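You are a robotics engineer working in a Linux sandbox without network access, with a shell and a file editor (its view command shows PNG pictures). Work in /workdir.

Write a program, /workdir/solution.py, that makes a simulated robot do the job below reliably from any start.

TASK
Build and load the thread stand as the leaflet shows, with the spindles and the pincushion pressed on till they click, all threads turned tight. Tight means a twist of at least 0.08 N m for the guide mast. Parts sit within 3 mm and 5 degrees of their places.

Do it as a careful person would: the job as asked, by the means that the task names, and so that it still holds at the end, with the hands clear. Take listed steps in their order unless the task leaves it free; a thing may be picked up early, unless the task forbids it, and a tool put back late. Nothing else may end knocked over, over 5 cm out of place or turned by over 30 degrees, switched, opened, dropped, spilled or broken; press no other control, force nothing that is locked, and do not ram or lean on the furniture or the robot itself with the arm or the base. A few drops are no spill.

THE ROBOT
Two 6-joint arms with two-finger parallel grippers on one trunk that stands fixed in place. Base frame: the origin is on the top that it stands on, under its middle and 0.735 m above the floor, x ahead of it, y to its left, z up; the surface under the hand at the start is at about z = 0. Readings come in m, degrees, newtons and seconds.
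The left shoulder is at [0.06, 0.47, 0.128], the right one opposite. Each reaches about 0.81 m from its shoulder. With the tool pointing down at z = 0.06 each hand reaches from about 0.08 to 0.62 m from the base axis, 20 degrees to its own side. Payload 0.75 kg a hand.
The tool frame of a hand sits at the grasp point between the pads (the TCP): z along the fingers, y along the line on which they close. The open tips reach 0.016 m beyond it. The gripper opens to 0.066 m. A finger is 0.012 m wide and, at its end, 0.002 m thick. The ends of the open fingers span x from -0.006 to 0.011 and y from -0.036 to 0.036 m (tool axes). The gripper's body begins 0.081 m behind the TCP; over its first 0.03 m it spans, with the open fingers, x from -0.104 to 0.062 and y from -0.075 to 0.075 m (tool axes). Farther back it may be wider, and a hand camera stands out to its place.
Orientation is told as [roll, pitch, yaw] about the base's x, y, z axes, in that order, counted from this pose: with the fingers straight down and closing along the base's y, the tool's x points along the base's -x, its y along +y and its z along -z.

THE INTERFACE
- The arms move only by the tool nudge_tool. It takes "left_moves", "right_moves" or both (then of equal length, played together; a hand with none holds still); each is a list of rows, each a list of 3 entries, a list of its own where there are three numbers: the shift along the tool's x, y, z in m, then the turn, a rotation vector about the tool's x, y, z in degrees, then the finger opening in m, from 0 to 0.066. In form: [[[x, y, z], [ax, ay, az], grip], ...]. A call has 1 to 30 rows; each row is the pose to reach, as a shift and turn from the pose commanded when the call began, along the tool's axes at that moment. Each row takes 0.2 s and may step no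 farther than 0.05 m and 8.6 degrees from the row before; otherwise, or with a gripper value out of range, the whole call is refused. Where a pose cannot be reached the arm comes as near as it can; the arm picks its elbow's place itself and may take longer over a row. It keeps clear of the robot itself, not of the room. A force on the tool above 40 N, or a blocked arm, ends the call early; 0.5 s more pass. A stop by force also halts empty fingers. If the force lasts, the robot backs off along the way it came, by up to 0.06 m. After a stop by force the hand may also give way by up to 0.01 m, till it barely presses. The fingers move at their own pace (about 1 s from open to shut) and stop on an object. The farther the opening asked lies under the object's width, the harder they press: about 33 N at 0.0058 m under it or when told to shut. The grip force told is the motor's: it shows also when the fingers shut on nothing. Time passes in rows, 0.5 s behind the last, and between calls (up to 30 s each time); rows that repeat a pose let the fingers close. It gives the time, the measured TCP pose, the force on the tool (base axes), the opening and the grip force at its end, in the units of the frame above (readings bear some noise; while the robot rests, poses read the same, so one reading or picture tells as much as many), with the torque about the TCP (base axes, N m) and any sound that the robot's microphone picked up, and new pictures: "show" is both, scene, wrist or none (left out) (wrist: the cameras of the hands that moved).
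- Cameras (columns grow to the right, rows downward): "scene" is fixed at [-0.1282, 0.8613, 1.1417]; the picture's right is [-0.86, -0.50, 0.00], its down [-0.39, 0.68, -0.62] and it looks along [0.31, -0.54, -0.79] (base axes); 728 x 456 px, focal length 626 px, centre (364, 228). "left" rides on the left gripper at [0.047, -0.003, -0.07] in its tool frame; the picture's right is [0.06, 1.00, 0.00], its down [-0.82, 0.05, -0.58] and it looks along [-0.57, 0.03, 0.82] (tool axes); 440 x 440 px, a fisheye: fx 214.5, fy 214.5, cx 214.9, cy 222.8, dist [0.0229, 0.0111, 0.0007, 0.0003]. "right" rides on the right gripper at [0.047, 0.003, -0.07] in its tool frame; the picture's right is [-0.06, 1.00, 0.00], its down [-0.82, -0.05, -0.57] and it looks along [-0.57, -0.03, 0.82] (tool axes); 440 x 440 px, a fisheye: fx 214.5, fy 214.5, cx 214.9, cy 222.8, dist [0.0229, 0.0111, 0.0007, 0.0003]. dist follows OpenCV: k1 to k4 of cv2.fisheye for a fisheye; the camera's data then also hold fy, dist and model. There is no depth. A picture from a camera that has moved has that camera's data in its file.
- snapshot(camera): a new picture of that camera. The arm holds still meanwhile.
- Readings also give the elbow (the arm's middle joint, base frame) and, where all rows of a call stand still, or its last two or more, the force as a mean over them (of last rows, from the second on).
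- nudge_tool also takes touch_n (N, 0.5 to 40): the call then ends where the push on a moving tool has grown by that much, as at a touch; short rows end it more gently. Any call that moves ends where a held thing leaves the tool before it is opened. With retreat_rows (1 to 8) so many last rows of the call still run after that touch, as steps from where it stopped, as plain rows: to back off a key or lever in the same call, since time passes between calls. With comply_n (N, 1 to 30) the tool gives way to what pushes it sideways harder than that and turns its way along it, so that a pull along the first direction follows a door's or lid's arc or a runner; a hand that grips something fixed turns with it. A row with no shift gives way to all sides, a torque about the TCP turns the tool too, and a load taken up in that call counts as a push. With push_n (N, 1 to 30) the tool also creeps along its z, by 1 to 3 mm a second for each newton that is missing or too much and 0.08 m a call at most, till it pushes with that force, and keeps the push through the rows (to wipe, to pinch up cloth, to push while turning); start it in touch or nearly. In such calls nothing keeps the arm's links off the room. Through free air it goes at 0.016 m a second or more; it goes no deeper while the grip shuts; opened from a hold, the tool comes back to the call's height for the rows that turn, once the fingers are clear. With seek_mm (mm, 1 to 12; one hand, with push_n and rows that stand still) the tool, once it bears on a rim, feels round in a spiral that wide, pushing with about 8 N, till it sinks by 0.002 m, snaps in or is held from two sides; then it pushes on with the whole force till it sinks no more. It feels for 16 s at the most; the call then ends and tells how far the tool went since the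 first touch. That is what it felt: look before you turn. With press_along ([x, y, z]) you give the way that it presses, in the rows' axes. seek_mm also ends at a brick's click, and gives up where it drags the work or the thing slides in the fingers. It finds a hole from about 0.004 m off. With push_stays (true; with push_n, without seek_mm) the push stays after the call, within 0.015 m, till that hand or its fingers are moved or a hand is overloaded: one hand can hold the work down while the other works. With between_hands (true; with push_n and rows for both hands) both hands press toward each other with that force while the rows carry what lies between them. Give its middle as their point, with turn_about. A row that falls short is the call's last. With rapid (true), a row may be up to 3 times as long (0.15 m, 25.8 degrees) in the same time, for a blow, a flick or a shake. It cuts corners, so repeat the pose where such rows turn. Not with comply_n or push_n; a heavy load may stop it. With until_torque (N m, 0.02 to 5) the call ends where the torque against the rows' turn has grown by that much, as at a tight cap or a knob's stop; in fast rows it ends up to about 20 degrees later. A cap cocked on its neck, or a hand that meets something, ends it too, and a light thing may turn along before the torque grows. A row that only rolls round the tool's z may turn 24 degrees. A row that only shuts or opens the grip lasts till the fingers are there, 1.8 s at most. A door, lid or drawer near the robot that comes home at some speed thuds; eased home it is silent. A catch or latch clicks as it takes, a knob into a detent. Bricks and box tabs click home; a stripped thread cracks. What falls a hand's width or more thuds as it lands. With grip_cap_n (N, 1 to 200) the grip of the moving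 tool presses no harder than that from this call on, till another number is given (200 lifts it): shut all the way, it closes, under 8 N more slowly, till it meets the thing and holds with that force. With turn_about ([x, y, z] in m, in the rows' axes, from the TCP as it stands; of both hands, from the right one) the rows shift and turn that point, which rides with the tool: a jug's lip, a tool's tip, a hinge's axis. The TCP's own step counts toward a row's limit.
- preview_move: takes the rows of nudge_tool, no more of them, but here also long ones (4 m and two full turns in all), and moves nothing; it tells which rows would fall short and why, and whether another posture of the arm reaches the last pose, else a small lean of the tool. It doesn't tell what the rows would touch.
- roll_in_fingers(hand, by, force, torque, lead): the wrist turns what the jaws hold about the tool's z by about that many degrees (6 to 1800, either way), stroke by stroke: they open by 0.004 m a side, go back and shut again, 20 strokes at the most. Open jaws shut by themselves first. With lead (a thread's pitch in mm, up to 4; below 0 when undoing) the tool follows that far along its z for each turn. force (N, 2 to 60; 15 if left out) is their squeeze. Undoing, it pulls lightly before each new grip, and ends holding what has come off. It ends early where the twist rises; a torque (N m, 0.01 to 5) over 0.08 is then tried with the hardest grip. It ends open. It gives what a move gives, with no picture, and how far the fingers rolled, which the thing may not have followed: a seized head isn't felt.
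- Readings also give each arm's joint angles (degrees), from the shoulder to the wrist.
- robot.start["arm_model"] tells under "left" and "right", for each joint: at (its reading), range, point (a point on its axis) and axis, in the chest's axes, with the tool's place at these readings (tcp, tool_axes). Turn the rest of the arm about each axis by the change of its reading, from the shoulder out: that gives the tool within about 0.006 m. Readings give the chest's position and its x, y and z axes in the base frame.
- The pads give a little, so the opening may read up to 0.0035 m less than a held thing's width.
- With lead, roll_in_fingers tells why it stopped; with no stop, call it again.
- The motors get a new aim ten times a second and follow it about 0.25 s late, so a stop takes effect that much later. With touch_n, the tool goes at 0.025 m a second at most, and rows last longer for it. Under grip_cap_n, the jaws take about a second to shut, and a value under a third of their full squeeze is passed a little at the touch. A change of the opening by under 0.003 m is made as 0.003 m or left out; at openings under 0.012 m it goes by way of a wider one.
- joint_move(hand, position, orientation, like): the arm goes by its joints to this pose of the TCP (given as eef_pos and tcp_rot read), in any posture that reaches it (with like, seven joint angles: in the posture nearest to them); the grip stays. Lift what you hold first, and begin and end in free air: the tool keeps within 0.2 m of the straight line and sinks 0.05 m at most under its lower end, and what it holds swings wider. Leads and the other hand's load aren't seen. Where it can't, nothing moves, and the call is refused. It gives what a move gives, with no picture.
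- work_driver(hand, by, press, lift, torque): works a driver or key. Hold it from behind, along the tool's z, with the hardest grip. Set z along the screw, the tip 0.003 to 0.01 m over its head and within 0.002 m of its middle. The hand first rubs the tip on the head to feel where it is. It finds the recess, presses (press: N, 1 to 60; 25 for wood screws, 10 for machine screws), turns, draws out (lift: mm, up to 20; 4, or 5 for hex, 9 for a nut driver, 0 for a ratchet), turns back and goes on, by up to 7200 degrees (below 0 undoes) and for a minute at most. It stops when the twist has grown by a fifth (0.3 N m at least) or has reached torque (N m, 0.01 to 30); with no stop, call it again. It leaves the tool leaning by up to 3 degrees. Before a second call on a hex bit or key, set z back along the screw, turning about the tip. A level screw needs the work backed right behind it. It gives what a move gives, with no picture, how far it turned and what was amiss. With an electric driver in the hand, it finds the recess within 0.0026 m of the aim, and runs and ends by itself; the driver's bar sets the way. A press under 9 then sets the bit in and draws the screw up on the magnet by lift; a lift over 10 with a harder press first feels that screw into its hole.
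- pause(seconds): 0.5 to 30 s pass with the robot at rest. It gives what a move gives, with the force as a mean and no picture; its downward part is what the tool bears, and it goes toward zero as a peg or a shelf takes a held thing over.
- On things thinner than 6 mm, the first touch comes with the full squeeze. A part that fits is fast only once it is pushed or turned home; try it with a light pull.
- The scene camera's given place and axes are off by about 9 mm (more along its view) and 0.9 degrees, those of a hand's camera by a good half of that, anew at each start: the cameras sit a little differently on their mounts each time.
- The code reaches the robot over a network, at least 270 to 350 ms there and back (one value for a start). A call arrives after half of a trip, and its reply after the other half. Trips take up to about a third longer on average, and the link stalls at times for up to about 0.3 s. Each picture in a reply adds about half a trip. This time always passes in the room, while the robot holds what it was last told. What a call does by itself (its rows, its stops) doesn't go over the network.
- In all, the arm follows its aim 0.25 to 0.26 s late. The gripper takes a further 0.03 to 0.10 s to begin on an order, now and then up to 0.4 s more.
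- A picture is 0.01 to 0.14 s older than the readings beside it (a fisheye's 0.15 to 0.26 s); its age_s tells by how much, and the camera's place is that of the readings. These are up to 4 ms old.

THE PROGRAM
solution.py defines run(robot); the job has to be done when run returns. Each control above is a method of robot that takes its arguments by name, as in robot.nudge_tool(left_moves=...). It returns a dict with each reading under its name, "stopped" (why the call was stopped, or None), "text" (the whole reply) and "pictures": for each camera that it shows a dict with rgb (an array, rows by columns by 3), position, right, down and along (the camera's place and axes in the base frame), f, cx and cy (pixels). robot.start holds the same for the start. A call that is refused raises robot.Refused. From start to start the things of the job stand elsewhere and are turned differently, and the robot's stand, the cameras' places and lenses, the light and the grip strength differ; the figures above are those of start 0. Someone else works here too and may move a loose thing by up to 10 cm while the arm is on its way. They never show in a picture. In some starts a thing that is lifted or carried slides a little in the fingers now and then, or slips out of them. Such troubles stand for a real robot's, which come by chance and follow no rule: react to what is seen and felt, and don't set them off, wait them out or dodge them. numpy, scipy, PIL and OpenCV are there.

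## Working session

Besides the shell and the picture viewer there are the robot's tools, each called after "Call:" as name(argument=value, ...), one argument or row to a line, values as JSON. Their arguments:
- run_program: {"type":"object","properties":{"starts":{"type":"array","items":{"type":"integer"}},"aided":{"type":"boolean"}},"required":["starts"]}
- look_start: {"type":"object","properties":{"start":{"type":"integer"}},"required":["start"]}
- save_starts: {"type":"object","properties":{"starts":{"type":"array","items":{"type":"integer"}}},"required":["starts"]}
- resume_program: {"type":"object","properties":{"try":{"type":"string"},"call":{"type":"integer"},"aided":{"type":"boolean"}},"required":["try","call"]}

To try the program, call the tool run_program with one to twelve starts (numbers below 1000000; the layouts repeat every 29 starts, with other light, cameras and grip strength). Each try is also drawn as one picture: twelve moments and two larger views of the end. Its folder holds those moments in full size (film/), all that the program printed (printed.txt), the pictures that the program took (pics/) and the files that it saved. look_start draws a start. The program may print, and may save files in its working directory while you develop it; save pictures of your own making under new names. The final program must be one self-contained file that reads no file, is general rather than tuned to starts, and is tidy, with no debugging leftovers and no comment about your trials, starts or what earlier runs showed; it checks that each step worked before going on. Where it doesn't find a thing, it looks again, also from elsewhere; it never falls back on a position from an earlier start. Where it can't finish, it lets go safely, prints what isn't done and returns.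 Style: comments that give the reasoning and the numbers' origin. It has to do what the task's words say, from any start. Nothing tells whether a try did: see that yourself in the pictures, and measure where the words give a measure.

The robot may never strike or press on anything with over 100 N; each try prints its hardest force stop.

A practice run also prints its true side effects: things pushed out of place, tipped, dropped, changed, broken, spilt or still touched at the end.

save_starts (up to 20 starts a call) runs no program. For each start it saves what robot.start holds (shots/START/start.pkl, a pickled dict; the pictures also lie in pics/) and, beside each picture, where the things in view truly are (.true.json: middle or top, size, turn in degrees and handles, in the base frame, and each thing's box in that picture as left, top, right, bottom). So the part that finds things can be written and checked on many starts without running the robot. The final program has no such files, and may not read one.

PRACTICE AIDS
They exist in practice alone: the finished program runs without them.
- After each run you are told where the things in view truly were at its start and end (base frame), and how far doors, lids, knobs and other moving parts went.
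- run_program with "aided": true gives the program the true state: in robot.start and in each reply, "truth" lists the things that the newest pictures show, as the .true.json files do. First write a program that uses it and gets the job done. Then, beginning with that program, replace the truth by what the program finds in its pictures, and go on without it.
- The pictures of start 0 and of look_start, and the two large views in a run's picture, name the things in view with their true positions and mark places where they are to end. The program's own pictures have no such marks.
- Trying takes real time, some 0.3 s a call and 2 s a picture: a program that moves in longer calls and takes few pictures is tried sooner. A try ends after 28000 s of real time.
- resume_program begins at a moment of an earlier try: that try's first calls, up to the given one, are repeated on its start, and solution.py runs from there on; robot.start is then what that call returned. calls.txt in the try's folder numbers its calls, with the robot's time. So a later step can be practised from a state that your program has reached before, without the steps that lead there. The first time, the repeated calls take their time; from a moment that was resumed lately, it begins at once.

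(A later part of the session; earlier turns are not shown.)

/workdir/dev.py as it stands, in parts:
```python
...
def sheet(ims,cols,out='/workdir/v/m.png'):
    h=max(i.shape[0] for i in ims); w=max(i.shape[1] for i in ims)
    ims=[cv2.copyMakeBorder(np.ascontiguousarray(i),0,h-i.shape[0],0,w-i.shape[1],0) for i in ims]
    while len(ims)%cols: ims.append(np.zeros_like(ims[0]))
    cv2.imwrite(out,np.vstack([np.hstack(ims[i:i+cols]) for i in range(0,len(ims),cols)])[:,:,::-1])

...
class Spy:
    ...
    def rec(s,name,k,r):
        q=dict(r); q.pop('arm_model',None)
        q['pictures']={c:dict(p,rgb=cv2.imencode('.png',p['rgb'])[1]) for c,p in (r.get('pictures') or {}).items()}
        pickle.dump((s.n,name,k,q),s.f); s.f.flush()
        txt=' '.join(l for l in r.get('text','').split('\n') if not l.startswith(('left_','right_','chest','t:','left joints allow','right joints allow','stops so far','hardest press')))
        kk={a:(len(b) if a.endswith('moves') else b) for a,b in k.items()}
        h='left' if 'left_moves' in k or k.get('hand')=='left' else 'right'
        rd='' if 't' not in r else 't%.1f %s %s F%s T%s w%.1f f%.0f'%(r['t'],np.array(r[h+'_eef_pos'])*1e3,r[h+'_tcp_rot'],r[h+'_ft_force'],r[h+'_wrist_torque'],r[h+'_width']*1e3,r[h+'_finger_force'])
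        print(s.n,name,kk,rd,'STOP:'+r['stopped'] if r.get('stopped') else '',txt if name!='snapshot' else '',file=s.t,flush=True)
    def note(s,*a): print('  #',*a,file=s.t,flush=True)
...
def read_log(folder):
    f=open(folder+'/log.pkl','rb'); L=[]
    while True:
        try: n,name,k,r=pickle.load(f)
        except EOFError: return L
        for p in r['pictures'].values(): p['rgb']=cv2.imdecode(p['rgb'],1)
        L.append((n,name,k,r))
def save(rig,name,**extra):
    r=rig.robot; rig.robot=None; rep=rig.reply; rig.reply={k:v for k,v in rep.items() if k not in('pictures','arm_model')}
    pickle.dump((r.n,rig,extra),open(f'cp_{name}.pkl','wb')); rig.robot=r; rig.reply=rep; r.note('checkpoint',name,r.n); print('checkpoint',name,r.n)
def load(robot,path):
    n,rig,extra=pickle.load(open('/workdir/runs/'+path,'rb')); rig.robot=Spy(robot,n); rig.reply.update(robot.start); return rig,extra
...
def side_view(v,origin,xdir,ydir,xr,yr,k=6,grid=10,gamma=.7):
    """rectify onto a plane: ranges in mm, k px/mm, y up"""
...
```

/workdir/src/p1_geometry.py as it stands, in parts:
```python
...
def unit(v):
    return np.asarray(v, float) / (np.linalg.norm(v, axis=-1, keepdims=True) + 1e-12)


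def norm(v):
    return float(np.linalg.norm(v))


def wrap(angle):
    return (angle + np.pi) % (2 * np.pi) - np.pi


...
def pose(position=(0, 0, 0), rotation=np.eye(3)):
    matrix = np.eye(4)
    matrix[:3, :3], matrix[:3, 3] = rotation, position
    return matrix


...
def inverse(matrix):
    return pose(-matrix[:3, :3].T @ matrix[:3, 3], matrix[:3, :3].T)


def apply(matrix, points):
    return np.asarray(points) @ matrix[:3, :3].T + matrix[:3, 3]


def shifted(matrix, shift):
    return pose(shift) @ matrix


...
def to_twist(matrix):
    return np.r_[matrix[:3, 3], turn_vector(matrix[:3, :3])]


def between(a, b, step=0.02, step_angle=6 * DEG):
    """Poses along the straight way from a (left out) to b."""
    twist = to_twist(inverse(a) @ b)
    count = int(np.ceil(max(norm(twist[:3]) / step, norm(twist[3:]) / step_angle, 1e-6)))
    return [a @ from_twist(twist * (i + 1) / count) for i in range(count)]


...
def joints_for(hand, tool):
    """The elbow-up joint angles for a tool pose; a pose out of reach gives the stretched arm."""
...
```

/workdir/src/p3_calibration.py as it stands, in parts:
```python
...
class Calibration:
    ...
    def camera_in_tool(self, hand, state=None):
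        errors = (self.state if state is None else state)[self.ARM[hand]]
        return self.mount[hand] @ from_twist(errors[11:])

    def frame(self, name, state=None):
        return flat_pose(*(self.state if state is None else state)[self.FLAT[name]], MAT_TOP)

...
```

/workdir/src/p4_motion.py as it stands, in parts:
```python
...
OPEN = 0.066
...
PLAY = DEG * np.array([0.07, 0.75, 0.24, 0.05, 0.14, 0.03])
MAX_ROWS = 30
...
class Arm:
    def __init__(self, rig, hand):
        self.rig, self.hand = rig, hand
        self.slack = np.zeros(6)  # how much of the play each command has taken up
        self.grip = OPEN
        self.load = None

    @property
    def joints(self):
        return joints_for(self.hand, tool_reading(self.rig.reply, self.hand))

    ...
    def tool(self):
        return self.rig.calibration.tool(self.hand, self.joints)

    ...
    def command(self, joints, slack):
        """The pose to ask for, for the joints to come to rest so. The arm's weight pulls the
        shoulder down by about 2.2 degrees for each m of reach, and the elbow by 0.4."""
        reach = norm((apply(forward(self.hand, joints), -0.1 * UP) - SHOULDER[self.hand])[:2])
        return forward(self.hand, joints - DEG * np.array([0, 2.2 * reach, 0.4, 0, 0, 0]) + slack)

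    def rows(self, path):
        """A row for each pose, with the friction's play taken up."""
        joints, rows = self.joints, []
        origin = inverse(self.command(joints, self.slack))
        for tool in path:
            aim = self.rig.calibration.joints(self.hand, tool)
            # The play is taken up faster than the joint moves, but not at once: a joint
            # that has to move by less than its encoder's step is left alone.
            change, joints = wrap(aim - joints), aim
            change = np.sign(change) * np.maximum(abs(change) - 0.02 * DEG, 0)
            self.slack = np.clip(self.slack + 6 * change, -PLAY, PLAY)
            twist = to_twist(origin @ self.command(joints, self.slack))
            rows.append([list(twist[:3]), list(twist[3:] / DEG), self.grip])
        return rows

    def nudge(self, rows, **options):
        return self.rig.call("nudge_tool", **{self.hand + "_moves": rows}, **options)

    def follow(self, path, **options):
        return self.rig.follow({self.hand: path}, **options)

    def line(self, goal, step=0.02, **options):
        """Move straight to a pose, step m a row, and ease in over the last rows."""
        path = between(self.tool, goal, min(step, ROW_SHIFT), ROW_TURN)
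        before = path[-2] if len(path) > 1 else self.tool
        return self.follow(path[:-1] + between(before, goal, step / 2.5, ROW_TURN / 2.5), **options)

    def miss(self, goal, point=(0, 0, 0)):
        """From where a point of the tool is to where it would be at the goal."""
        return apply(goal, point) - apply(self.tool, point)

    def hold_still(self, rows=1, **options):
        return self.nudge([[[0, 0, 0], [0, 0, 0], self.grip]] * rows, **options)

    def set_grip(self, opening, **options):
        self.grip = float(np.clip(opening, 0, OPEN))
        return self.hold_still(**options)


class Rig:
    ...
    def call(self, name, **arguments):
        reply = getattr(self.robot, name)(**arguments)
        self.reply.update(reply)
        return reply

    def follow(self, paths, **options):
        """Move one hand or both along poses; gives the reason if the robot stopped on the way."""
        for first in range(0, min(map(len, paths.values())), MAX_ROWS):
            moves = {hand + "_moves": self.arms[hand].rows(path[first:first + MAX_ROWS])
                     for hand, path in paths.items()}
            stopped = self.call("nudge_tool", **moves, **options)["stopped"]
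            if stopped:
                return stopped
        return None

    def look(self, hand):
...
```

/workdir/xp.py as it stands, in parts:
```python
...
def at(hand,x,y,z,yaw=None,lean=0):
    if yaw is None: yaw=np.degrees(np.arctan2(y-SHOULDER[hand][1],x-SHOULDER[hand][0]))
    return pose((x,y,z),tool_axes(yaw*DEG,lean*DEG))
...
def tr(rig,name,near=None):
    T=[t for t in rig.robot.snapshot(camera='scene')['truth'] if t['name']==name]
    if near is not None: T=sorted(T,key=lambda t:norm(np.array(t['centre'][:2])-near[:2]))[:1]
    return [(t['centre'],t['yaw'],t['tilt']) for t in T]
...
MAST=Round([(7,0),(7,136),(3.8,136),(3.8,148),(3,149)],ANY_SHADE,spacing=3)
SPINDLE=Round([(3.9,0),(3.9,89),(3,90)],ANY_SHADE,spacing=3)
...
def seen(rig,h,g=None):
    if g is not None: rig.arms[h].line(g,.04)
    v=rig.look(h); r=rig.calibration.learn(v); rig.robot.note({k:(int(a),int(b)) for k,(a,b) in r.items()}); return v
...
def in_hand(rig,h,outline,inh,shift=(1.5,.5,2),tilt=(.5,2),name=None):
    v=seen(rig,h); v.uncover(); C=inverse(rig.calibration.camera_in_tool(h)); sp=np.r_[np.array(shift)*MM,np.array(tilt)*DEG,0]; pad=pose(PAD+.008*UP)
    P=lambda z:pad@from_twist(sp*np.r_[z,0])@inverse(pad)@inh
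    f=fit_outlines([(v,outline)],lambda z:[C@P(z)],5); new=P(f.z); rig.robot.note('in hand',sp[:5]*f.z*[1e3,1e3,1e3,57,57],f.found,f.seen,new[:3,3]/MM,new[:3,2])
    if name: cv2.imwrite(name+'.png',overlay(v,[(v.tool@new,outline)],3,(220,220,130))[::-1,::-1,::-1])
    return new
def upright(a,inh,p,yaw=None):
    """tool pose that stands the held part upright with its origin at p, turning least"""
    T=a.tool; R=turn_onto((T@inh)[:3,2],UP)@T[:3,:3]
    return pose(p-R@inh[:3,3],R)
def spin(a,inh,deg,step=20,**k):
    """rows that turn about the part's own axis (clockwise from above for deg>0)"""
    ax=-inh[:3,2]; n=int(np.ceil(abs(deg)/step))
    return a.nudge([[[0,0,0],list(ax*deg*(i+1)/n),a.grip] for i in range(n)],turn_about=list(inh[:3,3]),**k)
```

Call:
resume_program(
  try="011_start18",
  call=77,
  aided=true,
)

```text
start 18: the program ran to its end; ended at 192 s after 14 calls; force stops 0; side effects: cones mast1 is still touched; picture: runs/014_start18/film.png
truly, at the start (base frame, m): thread stand base middle [0.38, 0.05, 0.024], turned -90.0 degrees; cone holder middle [0.402, 0.455, 0.024], turned -87.0 degrees; quilting thread cone middle [0.395, -0.396, 0.039], turned 86.0 degrees; large metal bobbin middle [0.38, -0.194, 0.015], turned -130.0 degrees; cone holder middle [0.349, 0.479, 0.024], turned 105.0 degrees; quilting thread cone middle [0.512, 0.087, 0.042], turned -56.0 degrees; large metal bobbin middle [0.379, -0.304, 0.015], turned 120.0 degrees; cone holder middle [0.329, 0.385, 0.024], turned 14.0 degrees; quilting thread cone middle [0.545, -0.324, 0.042], turned 157.0 degrees; large metal bobbin middle [0.335, -0.253, 0.015], turned -21.0 degrees; thread guide bar middle [0.258, 0.343, 0.014], turned -79.0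 degrees; steel spindle middle [0.47, 0.375, 0.058], turned 90.0 degrees; steel spindle middle [0.47, 0.33, 0.058], turned 90.0 degrees; steel spindle middle [0.47, 0.285, 0.058], turned 90.0 degrees; guide mast middle [0.47, 0.42, 0.088], turned 90.0 degrees; guide mast middle [0.47, 0.24, 0.088], turned 90.0 degrees
truly, at the end (base frame, m): thread stand base middle [0.28, 0.089, 0.024], turned -88.0 degrees; cone holder middle [0.402, 0.455, 0.024], turned -88.0 degrees; quilting thread cone middle [0.395, -0.396, 0.039], turned 86.0 degrees; large metal bobbin middle [0.38, -0.194, 0.015], turned -130.0 degrees; cone holder middle [0.349, 0.479, 0.024], turned 105.0 degrees; quilting thread cone middle [0.512, 0.087, 0.042], turned -56.0 degrees; large metal bobbin middle [0.379, -0.304, 0.015], turned 120.0 degrees; cone holder middle [0.329, 0.385, 0.024], turned 14.0 degrees; quilting thread cone middle [0.545, -0.324, 0.042], turned 157.0 degrees; large metal bobbin middle [0.335, -0.253, 0.015], turned -21.0 degrees; thread guide bar middle [0.258, 0.343, 0.014], turned -79.0 degrees; steel spindle middle [0.47, 0.375, 0.058], turned 90.0 degrees; steel spindle middle [0.47, 0.33, 0.058], turned 90.0 degrees; steel spindle middle [0.47, 0.285, 0.058], turned 90.0 degrees; guide mast middle [0.47, 0.42, 0.088], turned 90.0 degrees; guide mast middle [0.343, -0.011, 0.098], turned -47.0 degrees
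checkpoint over 85
checkpoint sought 87
checkpoint turned 90
```

```bash
cd /workdir && cut -c1-520 runs/014_start18/trace.txt; cat > t19.py <<'E'
import sys
from dev import *
# crop snapshots of a run round a world point: folder, cam, list of call numbers, (u,v,w)
L=read_log('runs/'+sys.argv[1]); ims=[]
u,v,w,k=map(int,sys.argv[3].split(','))
for n,name,kw,r in L:
    if str(n) in sys.argv[2].split(','):
        for c,p in r['pictures'].items():
            im=p['rgb'] if c=='scene' else p['rgb'][::-1,::-1]
            im=cv2.resize(np.ascontiguousarray(im[max(v-w,0):v+w,max(u-w,0):u+w]),None,fx=k,fy=k,interpolation=cv2.INTER_CUBIC); im=np.uint8(255*(im/255)**.75); cv2.putText(im,str(n),(3,14),0,.5,(255,255,0)); ims.append(im)
sheet(ims,int(sys.argv[4]) if len(sys.argv)>4 else len(ims))
E
python3 t19.py 014_start18 85,87,90 220,220,220,1
```

```text
77 start {} t154.7 [ 260.3 -129.5   96.7] [0.9, -46.1, 61.5] F[1.6, -1.2, 2.9] T[-0.08, 0.09, 0.13] w66.0 f0  taken
78 nudge_tool {'right_moves': 4} t156.6 [ 252.9 -161.5  113.8] [4.1, -45.2, 53.8] F[3.9, 5.9, -2.5] T[0.14, -0.08, -0.08] w66.0 f0  
79 nudge_tool {'left_moves': 4} t158.3 [330.5  -4.3 188.8] [1.8, -0.3, -48.0] F[-4.1, 6.0, -1.6] T[-0.18, -0.05, -0.05] w12.5 f31  
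80 nudge_tool {'left_moves': 8} t160.9 [333.1 -15.3 162. ] [2.0, 0.1, -47.9] F[-0.6, 1.2, 1.1] T[0.08, 0.12, -0.03] w12.5 f31  
81 snapshot {'camera': 'left'}   
  # {'mat': (40, 43), 'plate': (106, 138)}
  # in hand [-0.08  0.26  0.74 -0.81 -2.08] [36.] [69] [ -0.36  -1.3  107.29] [ 0.04 -0.01 -1.  ]
82 nudge_tool {'left_moves': 4} t163.3 [329.4 -13.  152.6] [1.5, 2.3, -47.8] F[1.9, -3.9, 0.1] T[0.2, 0.02, 0.05] w12.5 f31  
  # foot [-7.08  9.31 22.12] axis [ 0.08 -0.48]
83 nudge_tool {'left_moves': 5} t165.2 [333.7 -16.3 138.7] [1.1, 2.6, -47.8] F[3.1, -5.2, -1.3] T[0.16, 0.13, 0.01] w12.5 f31  
  # foot [-3.69  5.9   8.3 ] axis [ 0.58 -0.42]
84 nudge_tool {'left_moves': 4} t166.8 [334.4 -15.9 156.3] [1.1, 0.7, -47.7] F[-1.2, 1.4, 0.5] T[-0.12, -0.06, -0.02] w12.5 f31  
  # foot [-0.51  3.74 25.77] axis [-0.72  0.97]
85 snapshot {'camera': 'right'}   
  # {'mat': (53, 86), 'plate': (112, 196)}
  # checkpoint over 85
86 nudge_tool {'left_moves': 2, 'push_n': 8, 'seek_mm': 4} t185.7 [339.3 -17.6 134.8] [0.2, -1.5, -48.7] F[1.0, -6.8, 16.1] T[0.14, 0.34, 0.01] w12.5 f30  the left tool went since the first touch: [0.005, -0.0018, -0.0036]
  # foot [ 5.42 -2.54  4.45] axis [-1.42  3.3 ]
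87 snapshot {'camera': 'right'}   
  # {'mat': (55, 88), 'plate': (114, 196)}
  # checkpoint sought 87
88 nudge_tool {'left_moves': 13, 'turn_about': [np.float64(-0.00035548197674762716), np.float64(-0.0013016363035377597), np.float64(0.10729457104112744)], 'push_n': 6} t189.8 [341.8 -13.1 125.2] [0.7, 3.6, -147.4] F[0.2, -0.1, 4.2] T[0.13, 0.12, 0.02] w12.5 f31  
  # foot [11.87  8.45 -5.55] axis [-0.43  1.08]
89 snapshot {'camera': 'left'}   
  # {'mat': (13, 23), 'plate': (85, 143)}
  # in hand [ 1.73  0.83 -0.96  0.62 -2.19] [45.] [69] [ -2.44  -1.55 106.11] [ 0.07  0.   -1.  ]
  # foot [ 9.91  7.58 -4.37] axis [1.8  1.63]
90 snapshot {'camera': 'right'}   
  # {'mat': (53, 88), 'plate': (107, 196)}
  # checkpoint turned 90
91 snapshot {'camera': 'scene'}   
  # [([0.47, 0.42, 0.088], 90.0, 0), ([0.343, -0.011, 0.098], -47.0, 1)]
```

View /workdir/v/m.png

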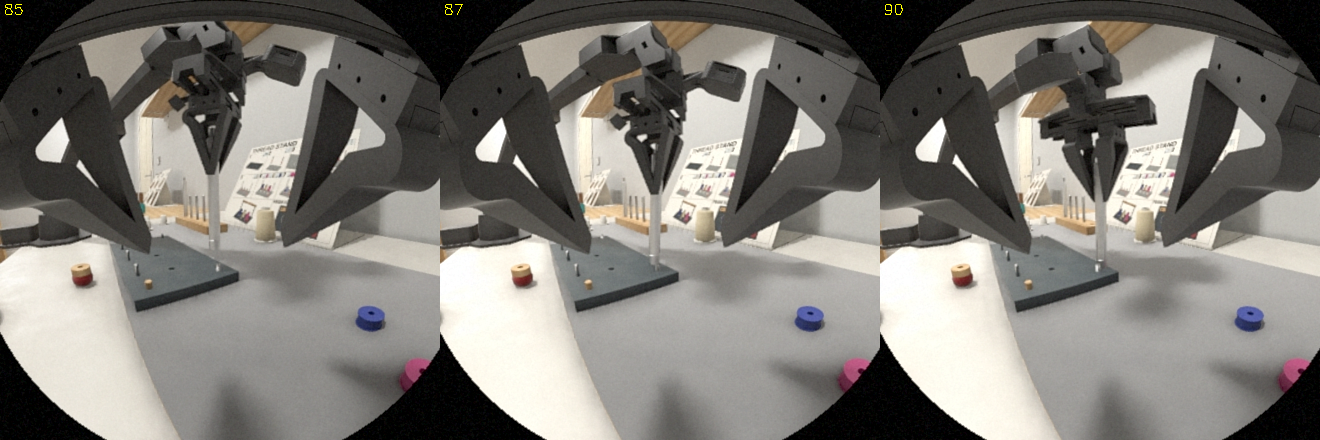

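```bash
cd /workdir && cat > solution.py <<'E'
import sys; sys.path.insert(0,'/workdir')
from xp import *
def run(robot):
    rig,X=load(robot,'011_start18/cp_held.pkl'); cal=rig.calibration; note=rig.robot.note; L,R=rig.arms['left'],rig.arms['right']; inh=X['inh']
    stud=lambda:apply(cal.frame('plate'),STUDS[0]); note(inh[:3,3]/MM,inh[:3,2]/DEG)
    L.line(upright(L,inh,stud()+.07*UP)); R.line(at('right',.33,.02,.09,90,60)); L.line(upright(L,inh,stud()+.04*UP),.005)
    in_hand(rig,'left',MAST.outline,inh,name='a')
    foot=lambda:note('foot',((L.tool@inh)[:3,3]-stud())/MM,'axis',(L.tool@inh)[:2,2]/DEG)
    for h in(.03,.021,.012): L.line(upright(L,inh,stud()+h*UP),.004); foot()
    note(tr(rig,'guide mast'),stud()/MM)
    seen(rig,'right'); save(rig,'over',inh=inh)
    L.hold_still(2,push_n=8,seek_mm=4); foot(); seen(rig,'right')
    save(rig,'sought',inh=inh)
    spin(L,inh,100,8,push_n=6); foot()
    in_hand(rig,'left',MAST.outline,inh,name='b'); foot(); seen(rig,'right')
    save(rig,'turned',inh=inh); note(tr(rig,'guide mast'))
E
```

```text
(no output)
```

Call:
resume_program(
  try="011_start18",
  call=77,
  aided=true,
)

```text
start 18: the program ran to its end; ended at 195 s after 15 calls; force stops 0; side effects: cones mast1 is still touched; picture: runs/015_start18/film.png
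truly, at the start (base frame, m): thread stand base middle [0.38, 0.05, 0.024], turned -90.0 degrees; cone holder middle [0.402, 0.455, 0.024], turned -87.0 degrees; quilting thread cone middle [0.395, -0.396, 0.039], turned 86.0 degrees; large metal bobbin middle [0.38, -0.194, 0.015], turned -130.0 degrees; cone holder middle [0.349, 0.479, 0.024], turned 105.0 degrees; quilting thread cone middle [0.512, 0.087, 0.042], turned -56.0 degrees; large metal bobbin middle [0.379, -0.304, 0.015], turned 120.0 degrees; cone holder middle [0.329, 0.385, 0.024], turned 14.0 degrees; quilting thread cone middle [0.545, -0.324, 0.042], turned 157.0 degrees; large metal bobbin middle [0.335, -0.253, 0.015], turned -21.0 degrees; thread guide bar middle [0.258, 0.343, 0.014], turned -79.0 degrees; steel spindle middle [0.47, 0.375, 0.058], turned 90.0 degrees; steel spindle middle [0.47, 0.33, 0.058], turned 90.0 degrees; steel spindle middle [0.47, 0.285, 0.058], turned 90.0 degrees; guide mast middle [0.47, 0.42, 0.088], turned 90.0 degrees; guide mast middle [0.47, 0.24, 0.088], turned 90.0 degrees
truly, at the end (base frame, m): thread stand base middle [0.28, 0.089, 0.024], turned -88.0 degrees; cone holder middle [0.402, 0.455, 0.024], turned -88.0 degrees; quilting thread cone middle [0.395, -0.396, 0.039], turned 86.0 degrees; large metal bobbin middle [0.38, -0.194, 0.015], turned -130.0 degrees; cone holder middle [0.349, 0.479, 0.024], turned 105.0 degrees; quilting thread cone middle [0.512, 0.087, 0.042], turned -56.0 degrees; large metal bobbin middle [0.379, -0.304, 0.015], turned 120.0 degrees; cone holder middle [0.329, 0.385, 0.024], turned 14.0 degrees; quilting thread cone middle [0.545, -0.324, 0.042], turned 157.0 degrees; large metal bobbin middle [0.335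, -0.253, 0.015], turned -21.0 degrees; thread guide bar middle [0.258, 0.343, 0.014], turned -79.0 degrees; steel spindle middle [0.47, 0.375, 0.058], turned 90.0 degrees; steel spindle middle [0.47, 0.33, 0.058], turned 90.0 degrees; steel spindle middle [0.47, 0.285, 0.058], turned 90.0 degrees; guide mast middle [0.47, 0.42, 0.088], turned 90.0 degrees; guide mast middle [0.325, 0.194, 0.106], turned -45.0 degrees
checkpoint over 86
checkpoint sought 88
checkpoint turned 91
```

```bash
cd /workdir && cut -c1-420 runs/015_start18/trace.txt | grep -v snapshot; python3 t19.py 015_start18 86,88,91 220,220,110,2
```

```text
77 start {} t154.7 [ 260.3 -129.5   96.7] [0.9, -46.1, 61.5] F[1.6, -1.2, 2.9] T[-0.08, 0.09, 0.13] w66.0 f0  taken
  # [  3.32  -2.96 106.58] [ -0.01   0.35 -57.29]
78 nudge_tool {'left_moves': 12} t158.2 [329.2 202.4 203.3] [2.0, 0.3, -48.6] F[5.1, -6.2, 1.8] T[0.13, 0.14, 0.0] w12.5 f31  
79 nudge_tool {'right_moves': 11} t161.4 [337.4  17.4  95.6] [6.6, -60.6, 81.5] F[-5.6, -5.3, 1.5] T[-0.09, -0.06, -0.12] w66.0 f0  
80 nudge_tool {'left_moves': 9} t164.1 [330.1 200.8 167.7] [2.0, 0.8, -48.6] F[0.5, 0.5, 2.3] T[0.16, 0.13, -0.01] w12.5 f31  
  # {'mat': (39, 46), 'plate': (94, 113)}
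  # in hand [-0.12  1.05  0.48 -0.59 -1.02] [38.] [69] [  1.44  -0.89 107.07] [ 0.02 -0.   -1.  ]
82 nudge_tool {'left_moves': 4} t166.5 [329.7 200.  159.4] [2.0, 0.4, -48.8] F[1.0, -1.2, 1.7] T[0.17, 0.13, -0.02] w12.5 f31  
  # foot [ 0.    0.04 29.69] axis [ 0.16 -0.12]
83 nudge_tool {'left_moves': 4} t168.2 [329.4 200.2 151.5] [2.0, 0.0, -48.7] F[-0.1, -0.2, 2.8] T[0.1, 0.22, 0.06] w12.5 f31  
  # foot [ 0.24 -0.28 21.77] axis [-0.12  0.17]
84 nudge_tool {'left_moves': 5} t170.1 [328.9 199.4 141.5] [2.0, 0.0, -48.7] F[0.9, 0.1, 2.2] T[0.11, 0.18, -0.02] w12.5 f31  
  # foot [-0.21 -1.03 11.76] axis [-0.12  0.16]
  # [([0.47, 0.42, 0.088], 90.0, 0), ([0.325, 0.2, 0.11], 40.0, 1)] [323.8  198.87  23.  ]
  # {'mat': (33, 81), 'plate': (109, 171)}
  # checkpoint over 86
87 nudge_tool {'left_moves': 2, 'push_n': 8, 'seek_mm': 4} t188.9 [329.2 198.3 134.5] [2.2, -0.6, -49.2] F[-4.3, 4.1, 8.9] T[0.07, 0.2, 0.02] w12.5 f31  the left tool went since the first touch: [-0.0004, 0.0, -0.0034]
  # foot [ 1.19 -2.65  4.71] axis [-0.69  0.47]
  # {'mat': (30, 81), 'plate': (104, 171)}
  # checkpoint sought 88
89 nudge_tool {'left_moves': 13, 'turn_about': [np.float64(0.003318107408779969), np.float64(-0.0029572300053196665), np.float64(0.10657638456195287)], 'push_n': 6} t193.1 [324.  193.8 134.1] [0.5, 1.9, -148.7] F[-0.6, 0.1, 8.1] T[0.07, 0.02, 0.0] w12.5 f31  
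  # foot [ 1.42 -4.36  4.4 ] axis [-0.61  0.36]
  # {'mat': (0, 17), 'plate': (0, 95)}
  # in hand [ 0.38  1.34 -2.59  0.45 -1.08] [46.] [70] [  1.83  -2.4  103.95] [ 0.02  0.01 -1.  ]
  # foot [ 1.42 -4.36  4.4 ] axis [-0.61  0.36]
  # {'mat': (29, 81), 'plate': (98, 171)}
  # checkpoint turned 91
  # [([0.47, 0.42, 0.088], 90.0, 0), ([0.325, 0.194, 0.106], -45.0, 1)]
```

View /workdir/v/m.png

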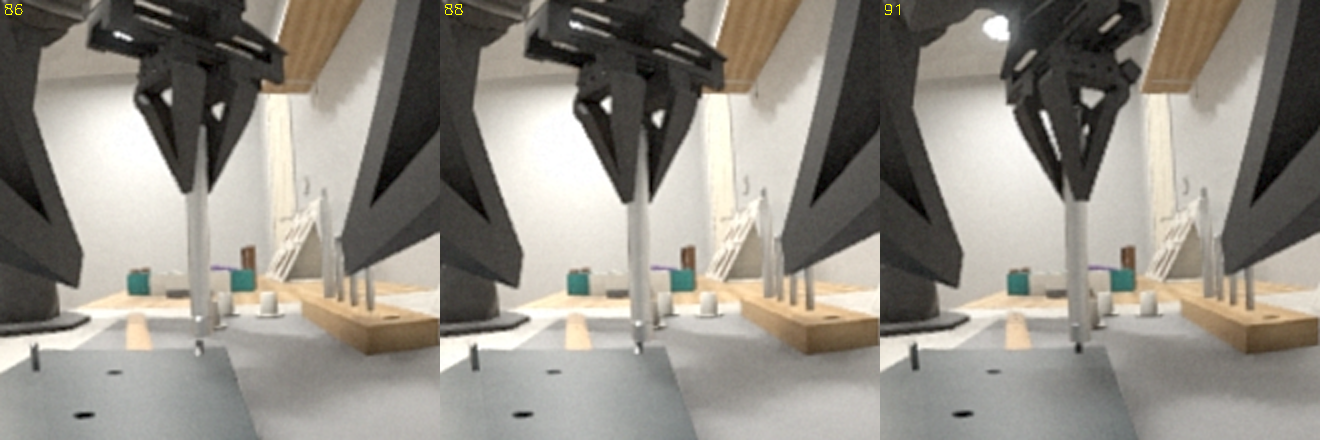

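```bash
cd /workdir && cat > solution.py <<'E'
import sys; sys.path.insert(0,'/workdir')
from xp import *
def cam_at(rig,h,eye,target,up=UP):
    """tool pose that puts the camera at eye looking at target, with tool x toward 'up'"""
    C=rig.calibration.camera_in_tool(h); z=unit(np.array(target)-eye); y=unit(up-(up@z)*z); x=np.cross(y,z)
    return pose(eye,np.c_[x,y,z])@inverse(C)
def run(robot):
    rig,X=load(robot,'015_start18/cp_over.pkl'); cal=rig.calibration; note=rig.robot.note; L,R=rig.arms['left'],rig.arms['right']; inh=X['inh']
    stud=apply(cal.frame('plate'),STUDS[0]); V=[]
    V.append(seen(rig,'right',at('right',.31,.13,.07,80,65)))
    R.line(at('right',.33,-.08,.12,90,60))
    L.line(shifted(L.tool,.06*UP)); L.line(at('left',.33,.16,.17,-90,65)); F=L.tool@inh; foot=F[:3,3]; note(foot)
    g=cam_at(rig,'right',foot-.1*F[:3,2]+.06*UP,foot-.02*UP); note(joints_for('right',g)/DEG,g[:3,3])
    g=at('right',.33,-.0,.10,90,100); V.append(seen(rig,'right',g))
    pickle.dump((V,stud,F),open('V.pkl','wb'))
E
```

```text
(no output)
```

Call:
resume_program(
  try="015_start18",
  call=86,
  aided=false,
)

```text
start 18: the program ran to its end; ended at 188 s after 7 calls; force stops 0; side effects: cones mast1 is still touched; picture: runs/016_start18/film.png
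truly, at the start (base frame, m): thread stand base middle [0.38, 0.05, 0.024], turned -90.0 degrees; cone holder middle [0.402, 0.455, 0.024], turned -87.0 degrees; quilting thread cone middle [0.395, -0.396, 0.039], turned 86.0 degrees; large metal bobbin middle [0.38, -0.194, 0.015], turned -130.0 degrees; cone holder middle [0.349, 0.479, 0.024], turned 105.0 degrees; quilting thread cone middle [0.512, 0.087, 0.042], turned -56.0 degrees; large metal bobbin middle [0.379, -0.304, 0.015], turned 120.0 degrees; cone holder middle [0.329, 0.385, 0.024], turned 14.0 degrees; quilting thread cone middle [0.545, -0.324, 0.042], turned 157.0 degrees; large metal bobbin middle [0.335, -0.253, 0.015], turned -21.0 degrees; thread guide bar middle [0.258, 0.343, 0.014], turned -79.0 degrees; steel spindle middle [0.47, 0.375, 0.058], turned 90.0 degrees; steel spindle middle [0.47, 0.33, 0.058], turned 90.0 degrees; steel spindle middle [0.47, 0.285, 0.058], turned 90.0 degrees; guide mast middle [0.47, 0.42, 0.088], turned 90.0 degrees; guide mast middle [0.47, 0.24, 0.088], turned 90.0 degrees
truly, at the end (base frame, m): thread stand base middle [0.28, 0.089, 0.024], turned -88.0 degrees; cone holder middle [0.402, 0.455, 0.024], turned -88.0 degrees; quilting thread cone middle [0.395, -0.396, 0.039], turned 86.0 degrees; cone holder middle [0.349, 0.479, 0.024], turned 105.0 degrees; quilting thread cone middle [0.512, 0.087, 0.042], turned -56.0 degrees; large metal bobbin middle [0.379, -0.304, 0.015], turned 120.0 degrees; cone holder middle [0.329, 0.385, 0.024], turned 14.0 degrees; quilting thread cone middle [0.545, -0.324, 0.042], turned 157.0 degrees; thread guide bar middle [0.258, 0.343, 0.014], turned -79.0 degrees; steel spindle middle [0.47, 0.375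, 0.058], turned 90.0 degrees; steel spindle middle [0.47, 0.33, 0.058], turned 90.0 degrees; steel spindle middle [0.47, 0.285, 0.058], turned 90.0 degrees; guide mast middle [0.47, 0.42, 0.088], turned 90.0 degrees; guide mast middle [0.33, 0.133, 0.152], turned 2.0 degrees; red pincushion middle [0.159, 0.078, 0.014], turned -79.0 degrees; thread project board middle [0.38, 0.05, 0.005], turned -90.0 degrees
```

```bash
cd /workdir && cut -c1-330 runs/016_start18/trace.txt | grep -v snapshot; cat > t20.py <<'E'
from dev import *
V,stud,F=pickle.load(open('runs/016_start18/V.pkl','rb'))
v=V[0]; d=unit(np.r_[(stud-v.camera[:3,3])[:2],0])
a=side_view(v,stud,np.cross(d,UP),UP,(-20,20),(-6,40),10,5)
v=V[1]; b=side_view(v,F[:3,3],F[:3,0],F[:3,1],(-20,20),(-23,23),10,5)
sheet([a,b,v.rgb[::-1,::-1]],3)
E
python3 t20.py
```

```text
86 start {} t171.0 [338.3  18.4  96.3] [6.5, -60.7, 81.6] F[-1.9, -2.3, 1.0] T[-0.02, -0.03, -0.02] w66.0 f0  taken
87 nudge_tool {'right_moves': 6} t173.3 [314.8 128.2  72.4] [10.0, -65.0, 68.8] F[-2.6, -8.4, 1.7] T[0.11, 0.01, 0.15] w66.0 f0  
  # {'mat': (0, 68), 'plate': (0, 106)}
89 nudge_tool {'right_moves': 13} t177.4 [335.2 -77.3 124.1] [6.9, -61.2, 81.7] F[6.2, 5.5, -2.5] T[-0.05, -0.04, -0.17] w66.0 f0  
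90 nudge_tool {'left_moves': 5} t179.2 [327.7 200.9 201.4] [2.3, 0.0, -48.5] F[0.3, -0.6, -5.3] T[-0.18, -0.11, 0.02] w12.5 f31  
91 nudge_tool {'left_moves': 18} t183.7 [325.6 159.5 164.8] [-3.2, -63.3, -87.9] F[0.1, -0.3, 2.7] T[0.14, -0.13, 0.1] w12.5 f31  
  # [0.33 0.06 0.12]
  # [ 58.14  32.15  73.11  21.95  48.92 -45.81] [0.32 0.06 0.1 ]
92 nudge_tool {'right_moves': 11} t186.8 [338.7  -3.4  99.3] [160.5, -78.9, -71.7] F[-3.6, -4.4, 3.4] T[-0.16, 0.04, 0.0] w66.0 f0  
  # {'mat': (0, 72), 'plate': (0, 166)}
```

View /workdir/v/m.png

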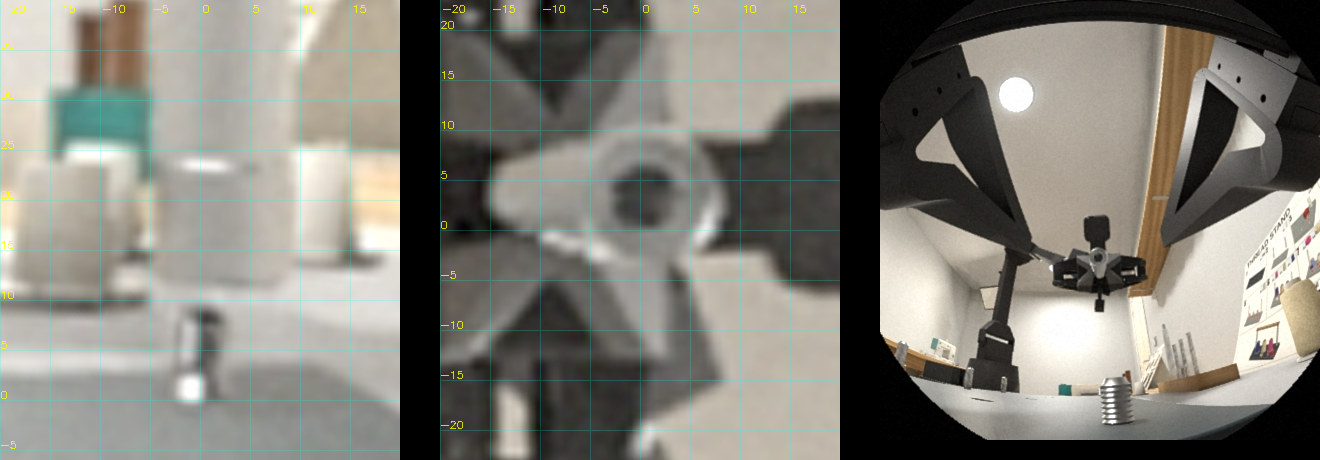

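```bash
cd /workdir
cat > solution.py <<'E'
import sys; sys.path.insert(0,'/workdir')
from xp import *
def run(robot):
    rig,X=load(robot,'015_start18/cp_over.pkl'); cal=rig.calibration; note=rig.robot.note; L,R=rig.arms['left'],rig.arms['right']; inh=X['inh']; V=[]
    stud=lambda:apply(cal.frame('plate'),STUDS[0]); inh[:3,3]=[.002,-.0008,.107]
    foot=lambda:note('foot',((L.tool@inh)[:3,3]-stud())/MM,'axis',(L.tool@inh)[:2,2]/DEG)
    def side(): V.append((seen(rig,'right'),stud()))
    R.line(at('right',.32,.10,.08,85,60))
    L.line(upright(L,inh,stud()+.055*UP)); L.line(upright(L,inh,stud()+.035*UP),.005)
    inh=in_hand(rig,'left',MAST.outline,inh,name='a')
    for h in(.027,.019,.012): L.line(upright(L,inh,stud()+h*UP),.004); foot()
    side(); save(rig,'over',inh=inh)
    L.hold_still(6,push_n=3); foot(); side()
    L.hold_still(6,push_n=6); foot(); side()
    save(rig,'on',inh=inh); note(tr(rig,'guide mast'))
    spin(L,inh,120,10,push_n=5); foot(); side()
    save(rig,'turned',inh=inh); note(tr(rig,'guide mast'))
    pickle.dump(V,open('V.pkl','wb'))
E
cat > t20.py <<'E'
from dev import *
V=pickle.load(open('runs/'+sys.argv[1]+'/V.pkl','rb')); ims=[]
for v,stud in V:
    d=unit(np.r_[(stud-v.camera[:3,3])[:2],0]); ims.append(side_view(v,stud,np.cross(d,UP),UP,(-14,14),(-4,26),8,5))
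sheet(ims,min(len(ims),6))
E
```

```text
(no output)
```

Call:
resume_program(
  try="015_start18",
  call=86,
  aided=true,
)

```text
start 18: the program ran to its end; ended at 194 s after 16 calls; force stops 0; side effects: cones mast1 is still touched; picture: runs/017_start18/film.png
truly, at the start (base frame, m): thread stand base middle [0.38, 0.05, 0.024], turned -90.0 degrees; cone holder middle [0.402, 0.455, 0.024], turned -87.0 degrees; quilting thread cone middle [0.395, -0.396, 0.039], turned 86.0 degrees; large metal bobbin middle [0.38, -0.194, 0.015], turned -130.0 degrees; cone holder middle [0.349, 0.479, 0.024], turned 105.0 degrees; quilting thread cone middle [0.512, 0.087, 0.042], turned -56.0 degrees; large metal bobbin middle [0.379, -0.304, 0.015], turned 120.0 degrees; cone holder middle [0.329, 0.385, 0.024], turned 14.0 degrees; quilting thread cone middle [0.545, -0.324, 0.042], turned 157.0 degrees; large metal bobbin middle [0.335, -0.253, 0.015], turned -21.0 degrees; thread guide bar middle [0.258, 0.343, 0.014], turned -79.0 degrees; steel spindle middle [0.47, 0.375, 0.058], turned 90.0 degrees; steel spindle middle [0.47, 0.33, 0.058], turned 90.0 degrees; steel spindle middle [0.47, 0.285, 0.058], turned 90.0 degrees; guide mast middle [0.47, 0.42, 0.088], turned 90.0 degrees; guide mast middle [0.47, 0.24, 0.088], turned 90.0 degrees
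truly, at the end (base frame, m): thread stand base middle [0.28, 0.089, 0.024], turned -88.0 degrees; cone holder middle [0.402, 0.455, 0.024], turned -88.0 degrees; quilting thread cone middle [0.395, -0.396, 0.039], turned 86.0 degrees; cone holder middle [0.349, 0.479, 0.024], turned 105.0 degrees; quilting thread cone middle [0.512, 0.087, 0.042], turned -56.0 degrees; cone holder middle [0.329, 0.385, 0.024], turned 14.0 degrees; quilting thread cone middle [0.545, -0.324, 0.042], turned 157.0 degrees; thread guide bar middle [0.258, 0.343, 0.014], turned -79.0 degrees; steel spindle middle [0.47, 0.375, 0.058], turned 90.0 degrees; steel spindle middle [0.47, 0.33, 0.058], turned 90.0 degrees; steel spindle middle [0.47, 0.285, 0.058], turned 90.0 degrees; guide mast middle [0.47, 0.42, 0.088], turned 90.0 degrees; guide mast middle [0.324, 0.2, 0.101], turned -79.0 degrees; red pincushion middle [0.159, 0.078, 0.014], turned -79.0 degrees; thread project board middle [0.38, 0.05, 0.005], turned -90.0 degrees; drilled parts block middle [0.47, 0.33, 0.02], turned -90.0 degrees
checkpoint over 94
checkpoint on 98
checkpoint turned 101
```

```bash
cd /workdir && cut -c1-330 runs/017_start18/trace.txt | grep -v snapshot; python3 t20.py 017_start18
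```

```text
86 start {} t171.0 [338.4  18.7  96.2] [6.5, -60.7, 81.6] F[-2.4, -3.2, 2.5] T[-0.06, -0.06, -0.03] w66.0 f0  taken
87 nudge_tool {'right_moves': 7} t173.5 [324.1  98.5  81.7] [8.2, -60.1, 75.8] F[-3.8, -7.5, 1.8] T[0.08, 0.11, 0.09] w66.0 f0  
88 nudge_tool {'left_moves': 4} t175.2 [326.8 201.1 185.3] [2.1, 0.2, -48.6] F[-0.1, -0.7, -4.5] T[-0.08, -0.2, -0.02] w12.5 f31  
89 nudge_tool {'left_moves': 7} t177.5 [328.2 199.1 166.6] [2.1, 0.3, -48.9] F[0.1, 0.2, 2.9] T[0.16, 0.17, 0.0] w12.5 f31  
  # {'mat': (37, 44), 'plate': (91, 112)}
  # in hand [ 0.98  0.22 -0.47  0.34 -0.57] [60.] [70] [  1.99  -1.17 106.51] [ 0.01  0.01 -1.  ]
91 nudge_tool {'left_moves': 5} t180.1 [326.8 198.8 155.8] [2.4, 0.6, -48.8] F[0.5, -0.1, 2.4] T[0.11, 0.19, 0.02] w12.5 f31  
  # foot [-0.43 -0.29 26.16] axis [-0.09  0.11]
92 nudge_tool {'left_moves': 4} t181.7 [326.8 198.8 148.8] [2.4, 0.6, -48.9] F[-0.1, -0.7, 2.6] T[0.1, 0.22, 0.08] w12.5 f31  
  # foot [-0.38 -0.26 19.16] axis [-0.1  0.1]
93 nudge_tool {'left_moves': 4} t183.4 [327.5 198.5 141.7] [2.4, 0.5, -48.9] F[0.3, -1.0, 1.9] T[0.11, 0.23, 0.04] w12.5 f31  
  # foot [ 0.49 -0.67 12.05] axis [-0.17  0.17]
  # {'mat': (32, 71), 'plate': (59, 115)}
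  # checkpoint over 94
95 nudge_tool {'left_moves': 6, 'push_n': 3} t186.1 [328.4 197.9 138. ] [2.4, 0.2, -49.0] F[-1.8, 1.0, 4.6] T[-0.23, -0.21, -0.02] w12.5 f31  
  # foot [ 1.81 -1.66  8.34] axis [-0.38  0.39]
  # {'mat': (31, 71), 'plate': (58, 115)}
97 nudge_tool {'left_moves': 6, 'push_n': 6} t188.7 [328.4 197.9 138. ] [2.4, 0.2, -48.9] F[-0.4, -0.8, 5.8] T[-0.08, -0.06, -0.01] w12.5 f31  
  # foot [ 1.8  -1.66  8.34] axis [-0.38  0.39]
  # {'mat': (33, 71), 'plate': (62, 115)}
  # checkpoint on 98
  # [([0.47, 0.42, 0.088], 90.0, 0), ([0.325, 0.199, 0.106], 40.0, 1)]
100 nudge_tool {'left_moves': 12, 'turn_about': [np.float64(0.0019920674315635333), np.float64(-0.0011723180549264626), np.float64(0.10650776190395506)], 'push_n': 5} t193.2 [322.9 200.8 132.6] [-0.7, 1.9, -168.7] F[1.7, -3.5, 8.9] T[0.16, 0.17, 0.0] w12.5 f31  
  # foot [0.39 0.72 3.02] axis [ 0.05 -0.41]
  # {'mat': (31, 71), 'plate': (57, 114)}
  # checkpoint turned 101
  # [([0.47, 0.42, 0.088], 90.0, 0), ([0.324, 0.2, 0.101], -79.0, 0)]
```

View /workdir/v/m.png

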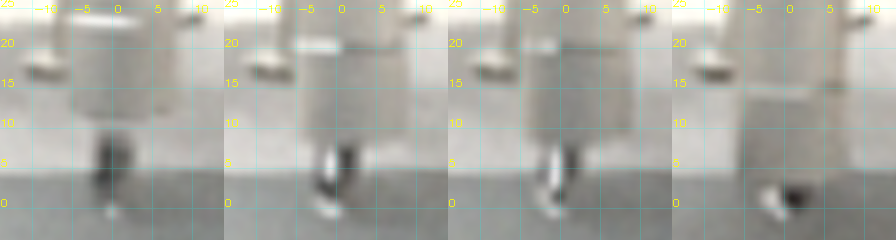

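```bash
cd /workdir
python3 - <<'E'
s=open('src/p4_motion.py').read()
a=s.index('    def rows(self, path):'); b=s.index('    def nudge(self')
s=s[:a]+'''    def anchor(self):
        """Take it that nothing pushes on the arm: what is left of the last aim is then an
        error of the model, and the next rows make up for it."""
        self.aim = self.joints
        self.sent = self.command(self.aim, self.slack)

    def _row(self, origin):
        self.sent = self.command(self.aim, self.slack)
        twist = to_twist(inverse(origin) @ self.sent)
        return [list(twist[:3]), list(twist[3:] / DEG), self.grip]

    def rows(self, path, touching=False):
        """A row for each pose, with the friction's play taken up. In touch the rows go on
        from the last aim, and the shoulder's play, worth some newtons of push, is left alone."""
        if not touching or self.sent is None:
            self.anchor()
        origin, rows = self.sent, []
        for tool in path:
            aim = self.rig.calibration.joints(self.hand, tool)
            change, self.aim = wrap(aim - self.aim), aim
            change[1] *= not touching
            # The play is taken up faster than the joint moves, but not at once.
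            self.slack = np.clip(self.slack + 6 * change, -PLAY, PLAY)
            rows.append(self._row(origin))
        return rows

    def relax(self):
        """Aim at where the hand is, so that it pushes no more and stays put when it lets go."""
        origin = self.command(self.joints, self.slack) if self.sent is None else self.sent
        self.aim, self.slack = self.joints, np.zeros(6)
        shift, twist, grip = self._row(origin)
        self.nudge([[[part * x for x in shift], [part * x for x in twist], grip] for part in (0.5, 1)])

'''+s[b:]
s=s.replace('''        return self.rig.call("nudge_tool", **{self.hand + "_moves": rows}, **options)
''','''        reply = self.rig.call("nudge_tool", **{self.hand + "_moves": rows}, **options)
        if reply["stopped"] or "push_n" in options:
            self.sent = None
        return reply
''')
s=s.replace('''        self.grip = OPEN
        self.load = None
''','''        self.aim = self.sent = None  # the joints last aimed at, and the pose sent for them
        self.grip = OPEN
        self.load = None
''')
s=s.replace("def follow(self, paths, **options):","def follow(self, paths, touching=False, **options):").replace("rows(path[first:first + MAX_ROWS])","rows(path[first:first + MAX_ROWS], touching)")
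s=s.replace('''            if stopped:
                return stopped''','''            if stopped:
                for hand in paths:
                    self.arms[hand].sent = None
                return stopped''')
open('src/p4_motion.py','w').write(s)
E
cat >> xp.py <<'E'
def fix(rig):
    for a in rig.arms.values():
        if not hasattr(a,'sent'): a.sent=a.aim=None
def seat(a,goal,point,entry,dip=.005,tries=3):
    """goal: tool pose when seated; point: mating point in the tool; entry: height where they first meet"""
    note=a.rig.robot.note; off=lambda:-a.miss(goal,point); up=lambda h,xy=(0,0):shifted(goal,[*xy,h])
    for k in range(tries):
        for h in(.022,.012,.003): a.line(up(entry+h),.004); note('off',off()/MM)
        if norm(off()[:2])>.0008 and k<tries-1: continue
        a.follow(between(a.tool,up(entry-dip),.002)); note('dip',off()/MM,a.force)
        if off()[2]>entry-.002:
            t=np.sqrt(np.arange(1,30)/29); a.follow([up(entry-dip,.003*r*np.array([np.cos(15*r),np.sin(15*r)])) for r in t]+[up(entry-dip)],touching=True); note('spiral',off()/MM,a.force)
        if off()[2]<entry-.002: return True
        a.follow(between(up(entry-dip),up(entry+.01),.005),touching=True)
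    return False
def grab(a,g,opening,**k):
    a.grip=opening; a.line(shifted(g,.1*UP),.04); a.line(shifted(g,.012*UP),.015); a.line(g,.004); a.rig.robot.note('grab miss',a.miss(g)/MM); a.set_grip(0,**k)
def centred(a,P,z):
    inh=inverse(a.tool)@P; p=apply(inh,z*UP); inh[1,3]-=p[1]; return inh
E
cat > solution.py <<'E'
import sys; sys.path.insert(0,'/workdir')
from xp import *
def run(robot):
    rig,X=load(robot,'017_start18/cp_turned.pkl'); fix(rig); cal=rig.calibration; note=rig.robot.note; L,R=rig.arms['left'],rig.arms['right']; inh=X['inh']; V=[]
    parts=pickle.load(open('/workdir/runs/011_start18/cp_rack.pkl','rb'))[2]['parts']
    pl=lambda p:apply(cal.frame('plate'),p)
    def side(p): V.append((seen(rig,'right'),pl(p)))
    for k in range(3):
        r=rig.call('roll_in_fingers',hand='left',by=900,lead=1.0,torque=.15); side(STUDS[0]); note(tr(rig,'guide mast'))
        if r['stopped']: break
    L.sent=None; L.grip=.03; L.line(shifted(L.tool,.09*UP)); save(rig,'mast0')
    pickle.dump(V,open('V.pkl','wb'))
    R.line(at('right',.29,-.03,.08,85,60))
    P=parts['s0']; g=at('left',*(P[:3,3]+.06*UP)); L.line(shifted(g,.14*UP),.04); grab(L,g,.03); inh=centred(L,P,.06)
    L.line(shifted(L.tool,.06*UP),.01)
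    goal=lambda:upright(L,inh,pl(HOLES[1])-.012*UP)
    L.line(shifted(goal(),.1*UP),.04); L.line(shifted(goal(),.045*UP)); inh=in_hand(rig,'left',SPINDLE.outline,inh,name='a')
    side(HOLES[1]); save(rig,'sover',inh=inh)
    ok=seat(L,goal(),inh[:3,3],.012); side(HOLES[1])
    if ok:
        for f in(6,14,28): L.hold_still(8,push_n=f); note(-L.miss(goal(),inh[:3,3])/MM)
        side(HOLES[1]); L.set_grip(.03); L.line(shifted(L.tool,.08*UP)); note(tr(rig,'steel spindle')); save(rig,'spindle')
    pickle.dump(V,open('V.pkl','wb'))
E
```

```text
(no output)
```

Call:
resume_program(
  try="017_start18",
  call=101,
  aided=true,
)

```text
start 18: the program ran to its end; ended at 452 s after 39 calls; force stops 0; side effects: none; picture: runs/018_start18/film.png
truly, at the start (base frame, m): thread stand base middle [0.38, 0.05, 0.024], turned -90.0 degrees; cone holder middle [0.402, 0.455, 0.024], turned -87.0 degrees; quilting thread cone middle [0.395, -0.396, 0.039], turned 86.0 degrees; large metal bobbin middle [0.38, -0.194, 0.015], turned -130.0 degrees; cone holder middle [0.349, 0.479, 0.024], turned 105.0 degrees; quilting thread cone middle [0.512, 0.087, 0.042], turned -56.0 degrees; large metal bobbin middle [0.379, -0.304, 0.015], turned 120.0 degrees; cone holder middle [0.329, 0.385, 0.024], turned 14.0 degrees; quilting thread cone middle [0.545, -0.324, 0.042], turned 157.0 degrees; large metal bobbin middle [0.335, -0.253, 0.015], turned -21.0 degrees; thread guide bar middle [0.258, 0.343, 0.014], turned -79.0 degrees; steel spindle middle [0.47, 0.375, 0.058], turned 90.0 degrees; steel spindle middle [0.47, 0.33, 0.058], turned 90.0 degrees; steel spindle middle [0.47, 0.285, 0.058], turned 90.0 degrees; guide mast middle [0.47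, 0.42, 0.088], turned 90.0 degrees; guide mast middle [0.47, 0.24, 0.088], turned 90.0 degrees
truly, at the end (base frame, m): thread stand base middle [0.277, 0.087, 0.024], turned -87.0 degrees; cone holder middle [0.402, 0.455, 0.024], turned -88.0 degrees; quilting thread cone middle [0.395, -0.396, 0.039], turned 86.0 degrees; large metal bobbin middle [0.38, -0.194, 0.015], turned -130.0 degrees; cone holder middle [0.349, 0.479, 0.024], turned 105.0 degrees; quilting thread cone middle [0.512, 0.087, 0.042], turned -56.0 degrees; large metal bobbin middle [0.379, -0.304, 0.015], turned 120.0 degrees; cone holder middle [0.329, 0.385, 0.024], turned 14.0 degrees; quilting thread cone middle [0.545, -0.324, 0.042], turned 157.0 degrees; large metal bobbin middle [0.335, -0.253, 0.015], turned -21.0 degrees; thread guide bar middle [0.258, 0.343, 0.014], turned -79.0 degrees; steel spindle middle [0.469, 0.375, 0.058], turned 90.0 degrees; steel spindle middle [0.469, 0.33, 0.058], turned 90.0 degrees; steel spindle middle [0.277, 0.087, 0.058], turned 83.0 degrees; guide mast middle [0.47, 0.42, 0.088], turned 90.0 degrees; guide mast middle [0.318, 0.2, 0.098], turned -93.0 degrees
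checkpoint mast0 111
checkpoint sover 122
checkpoint spindle 140
```

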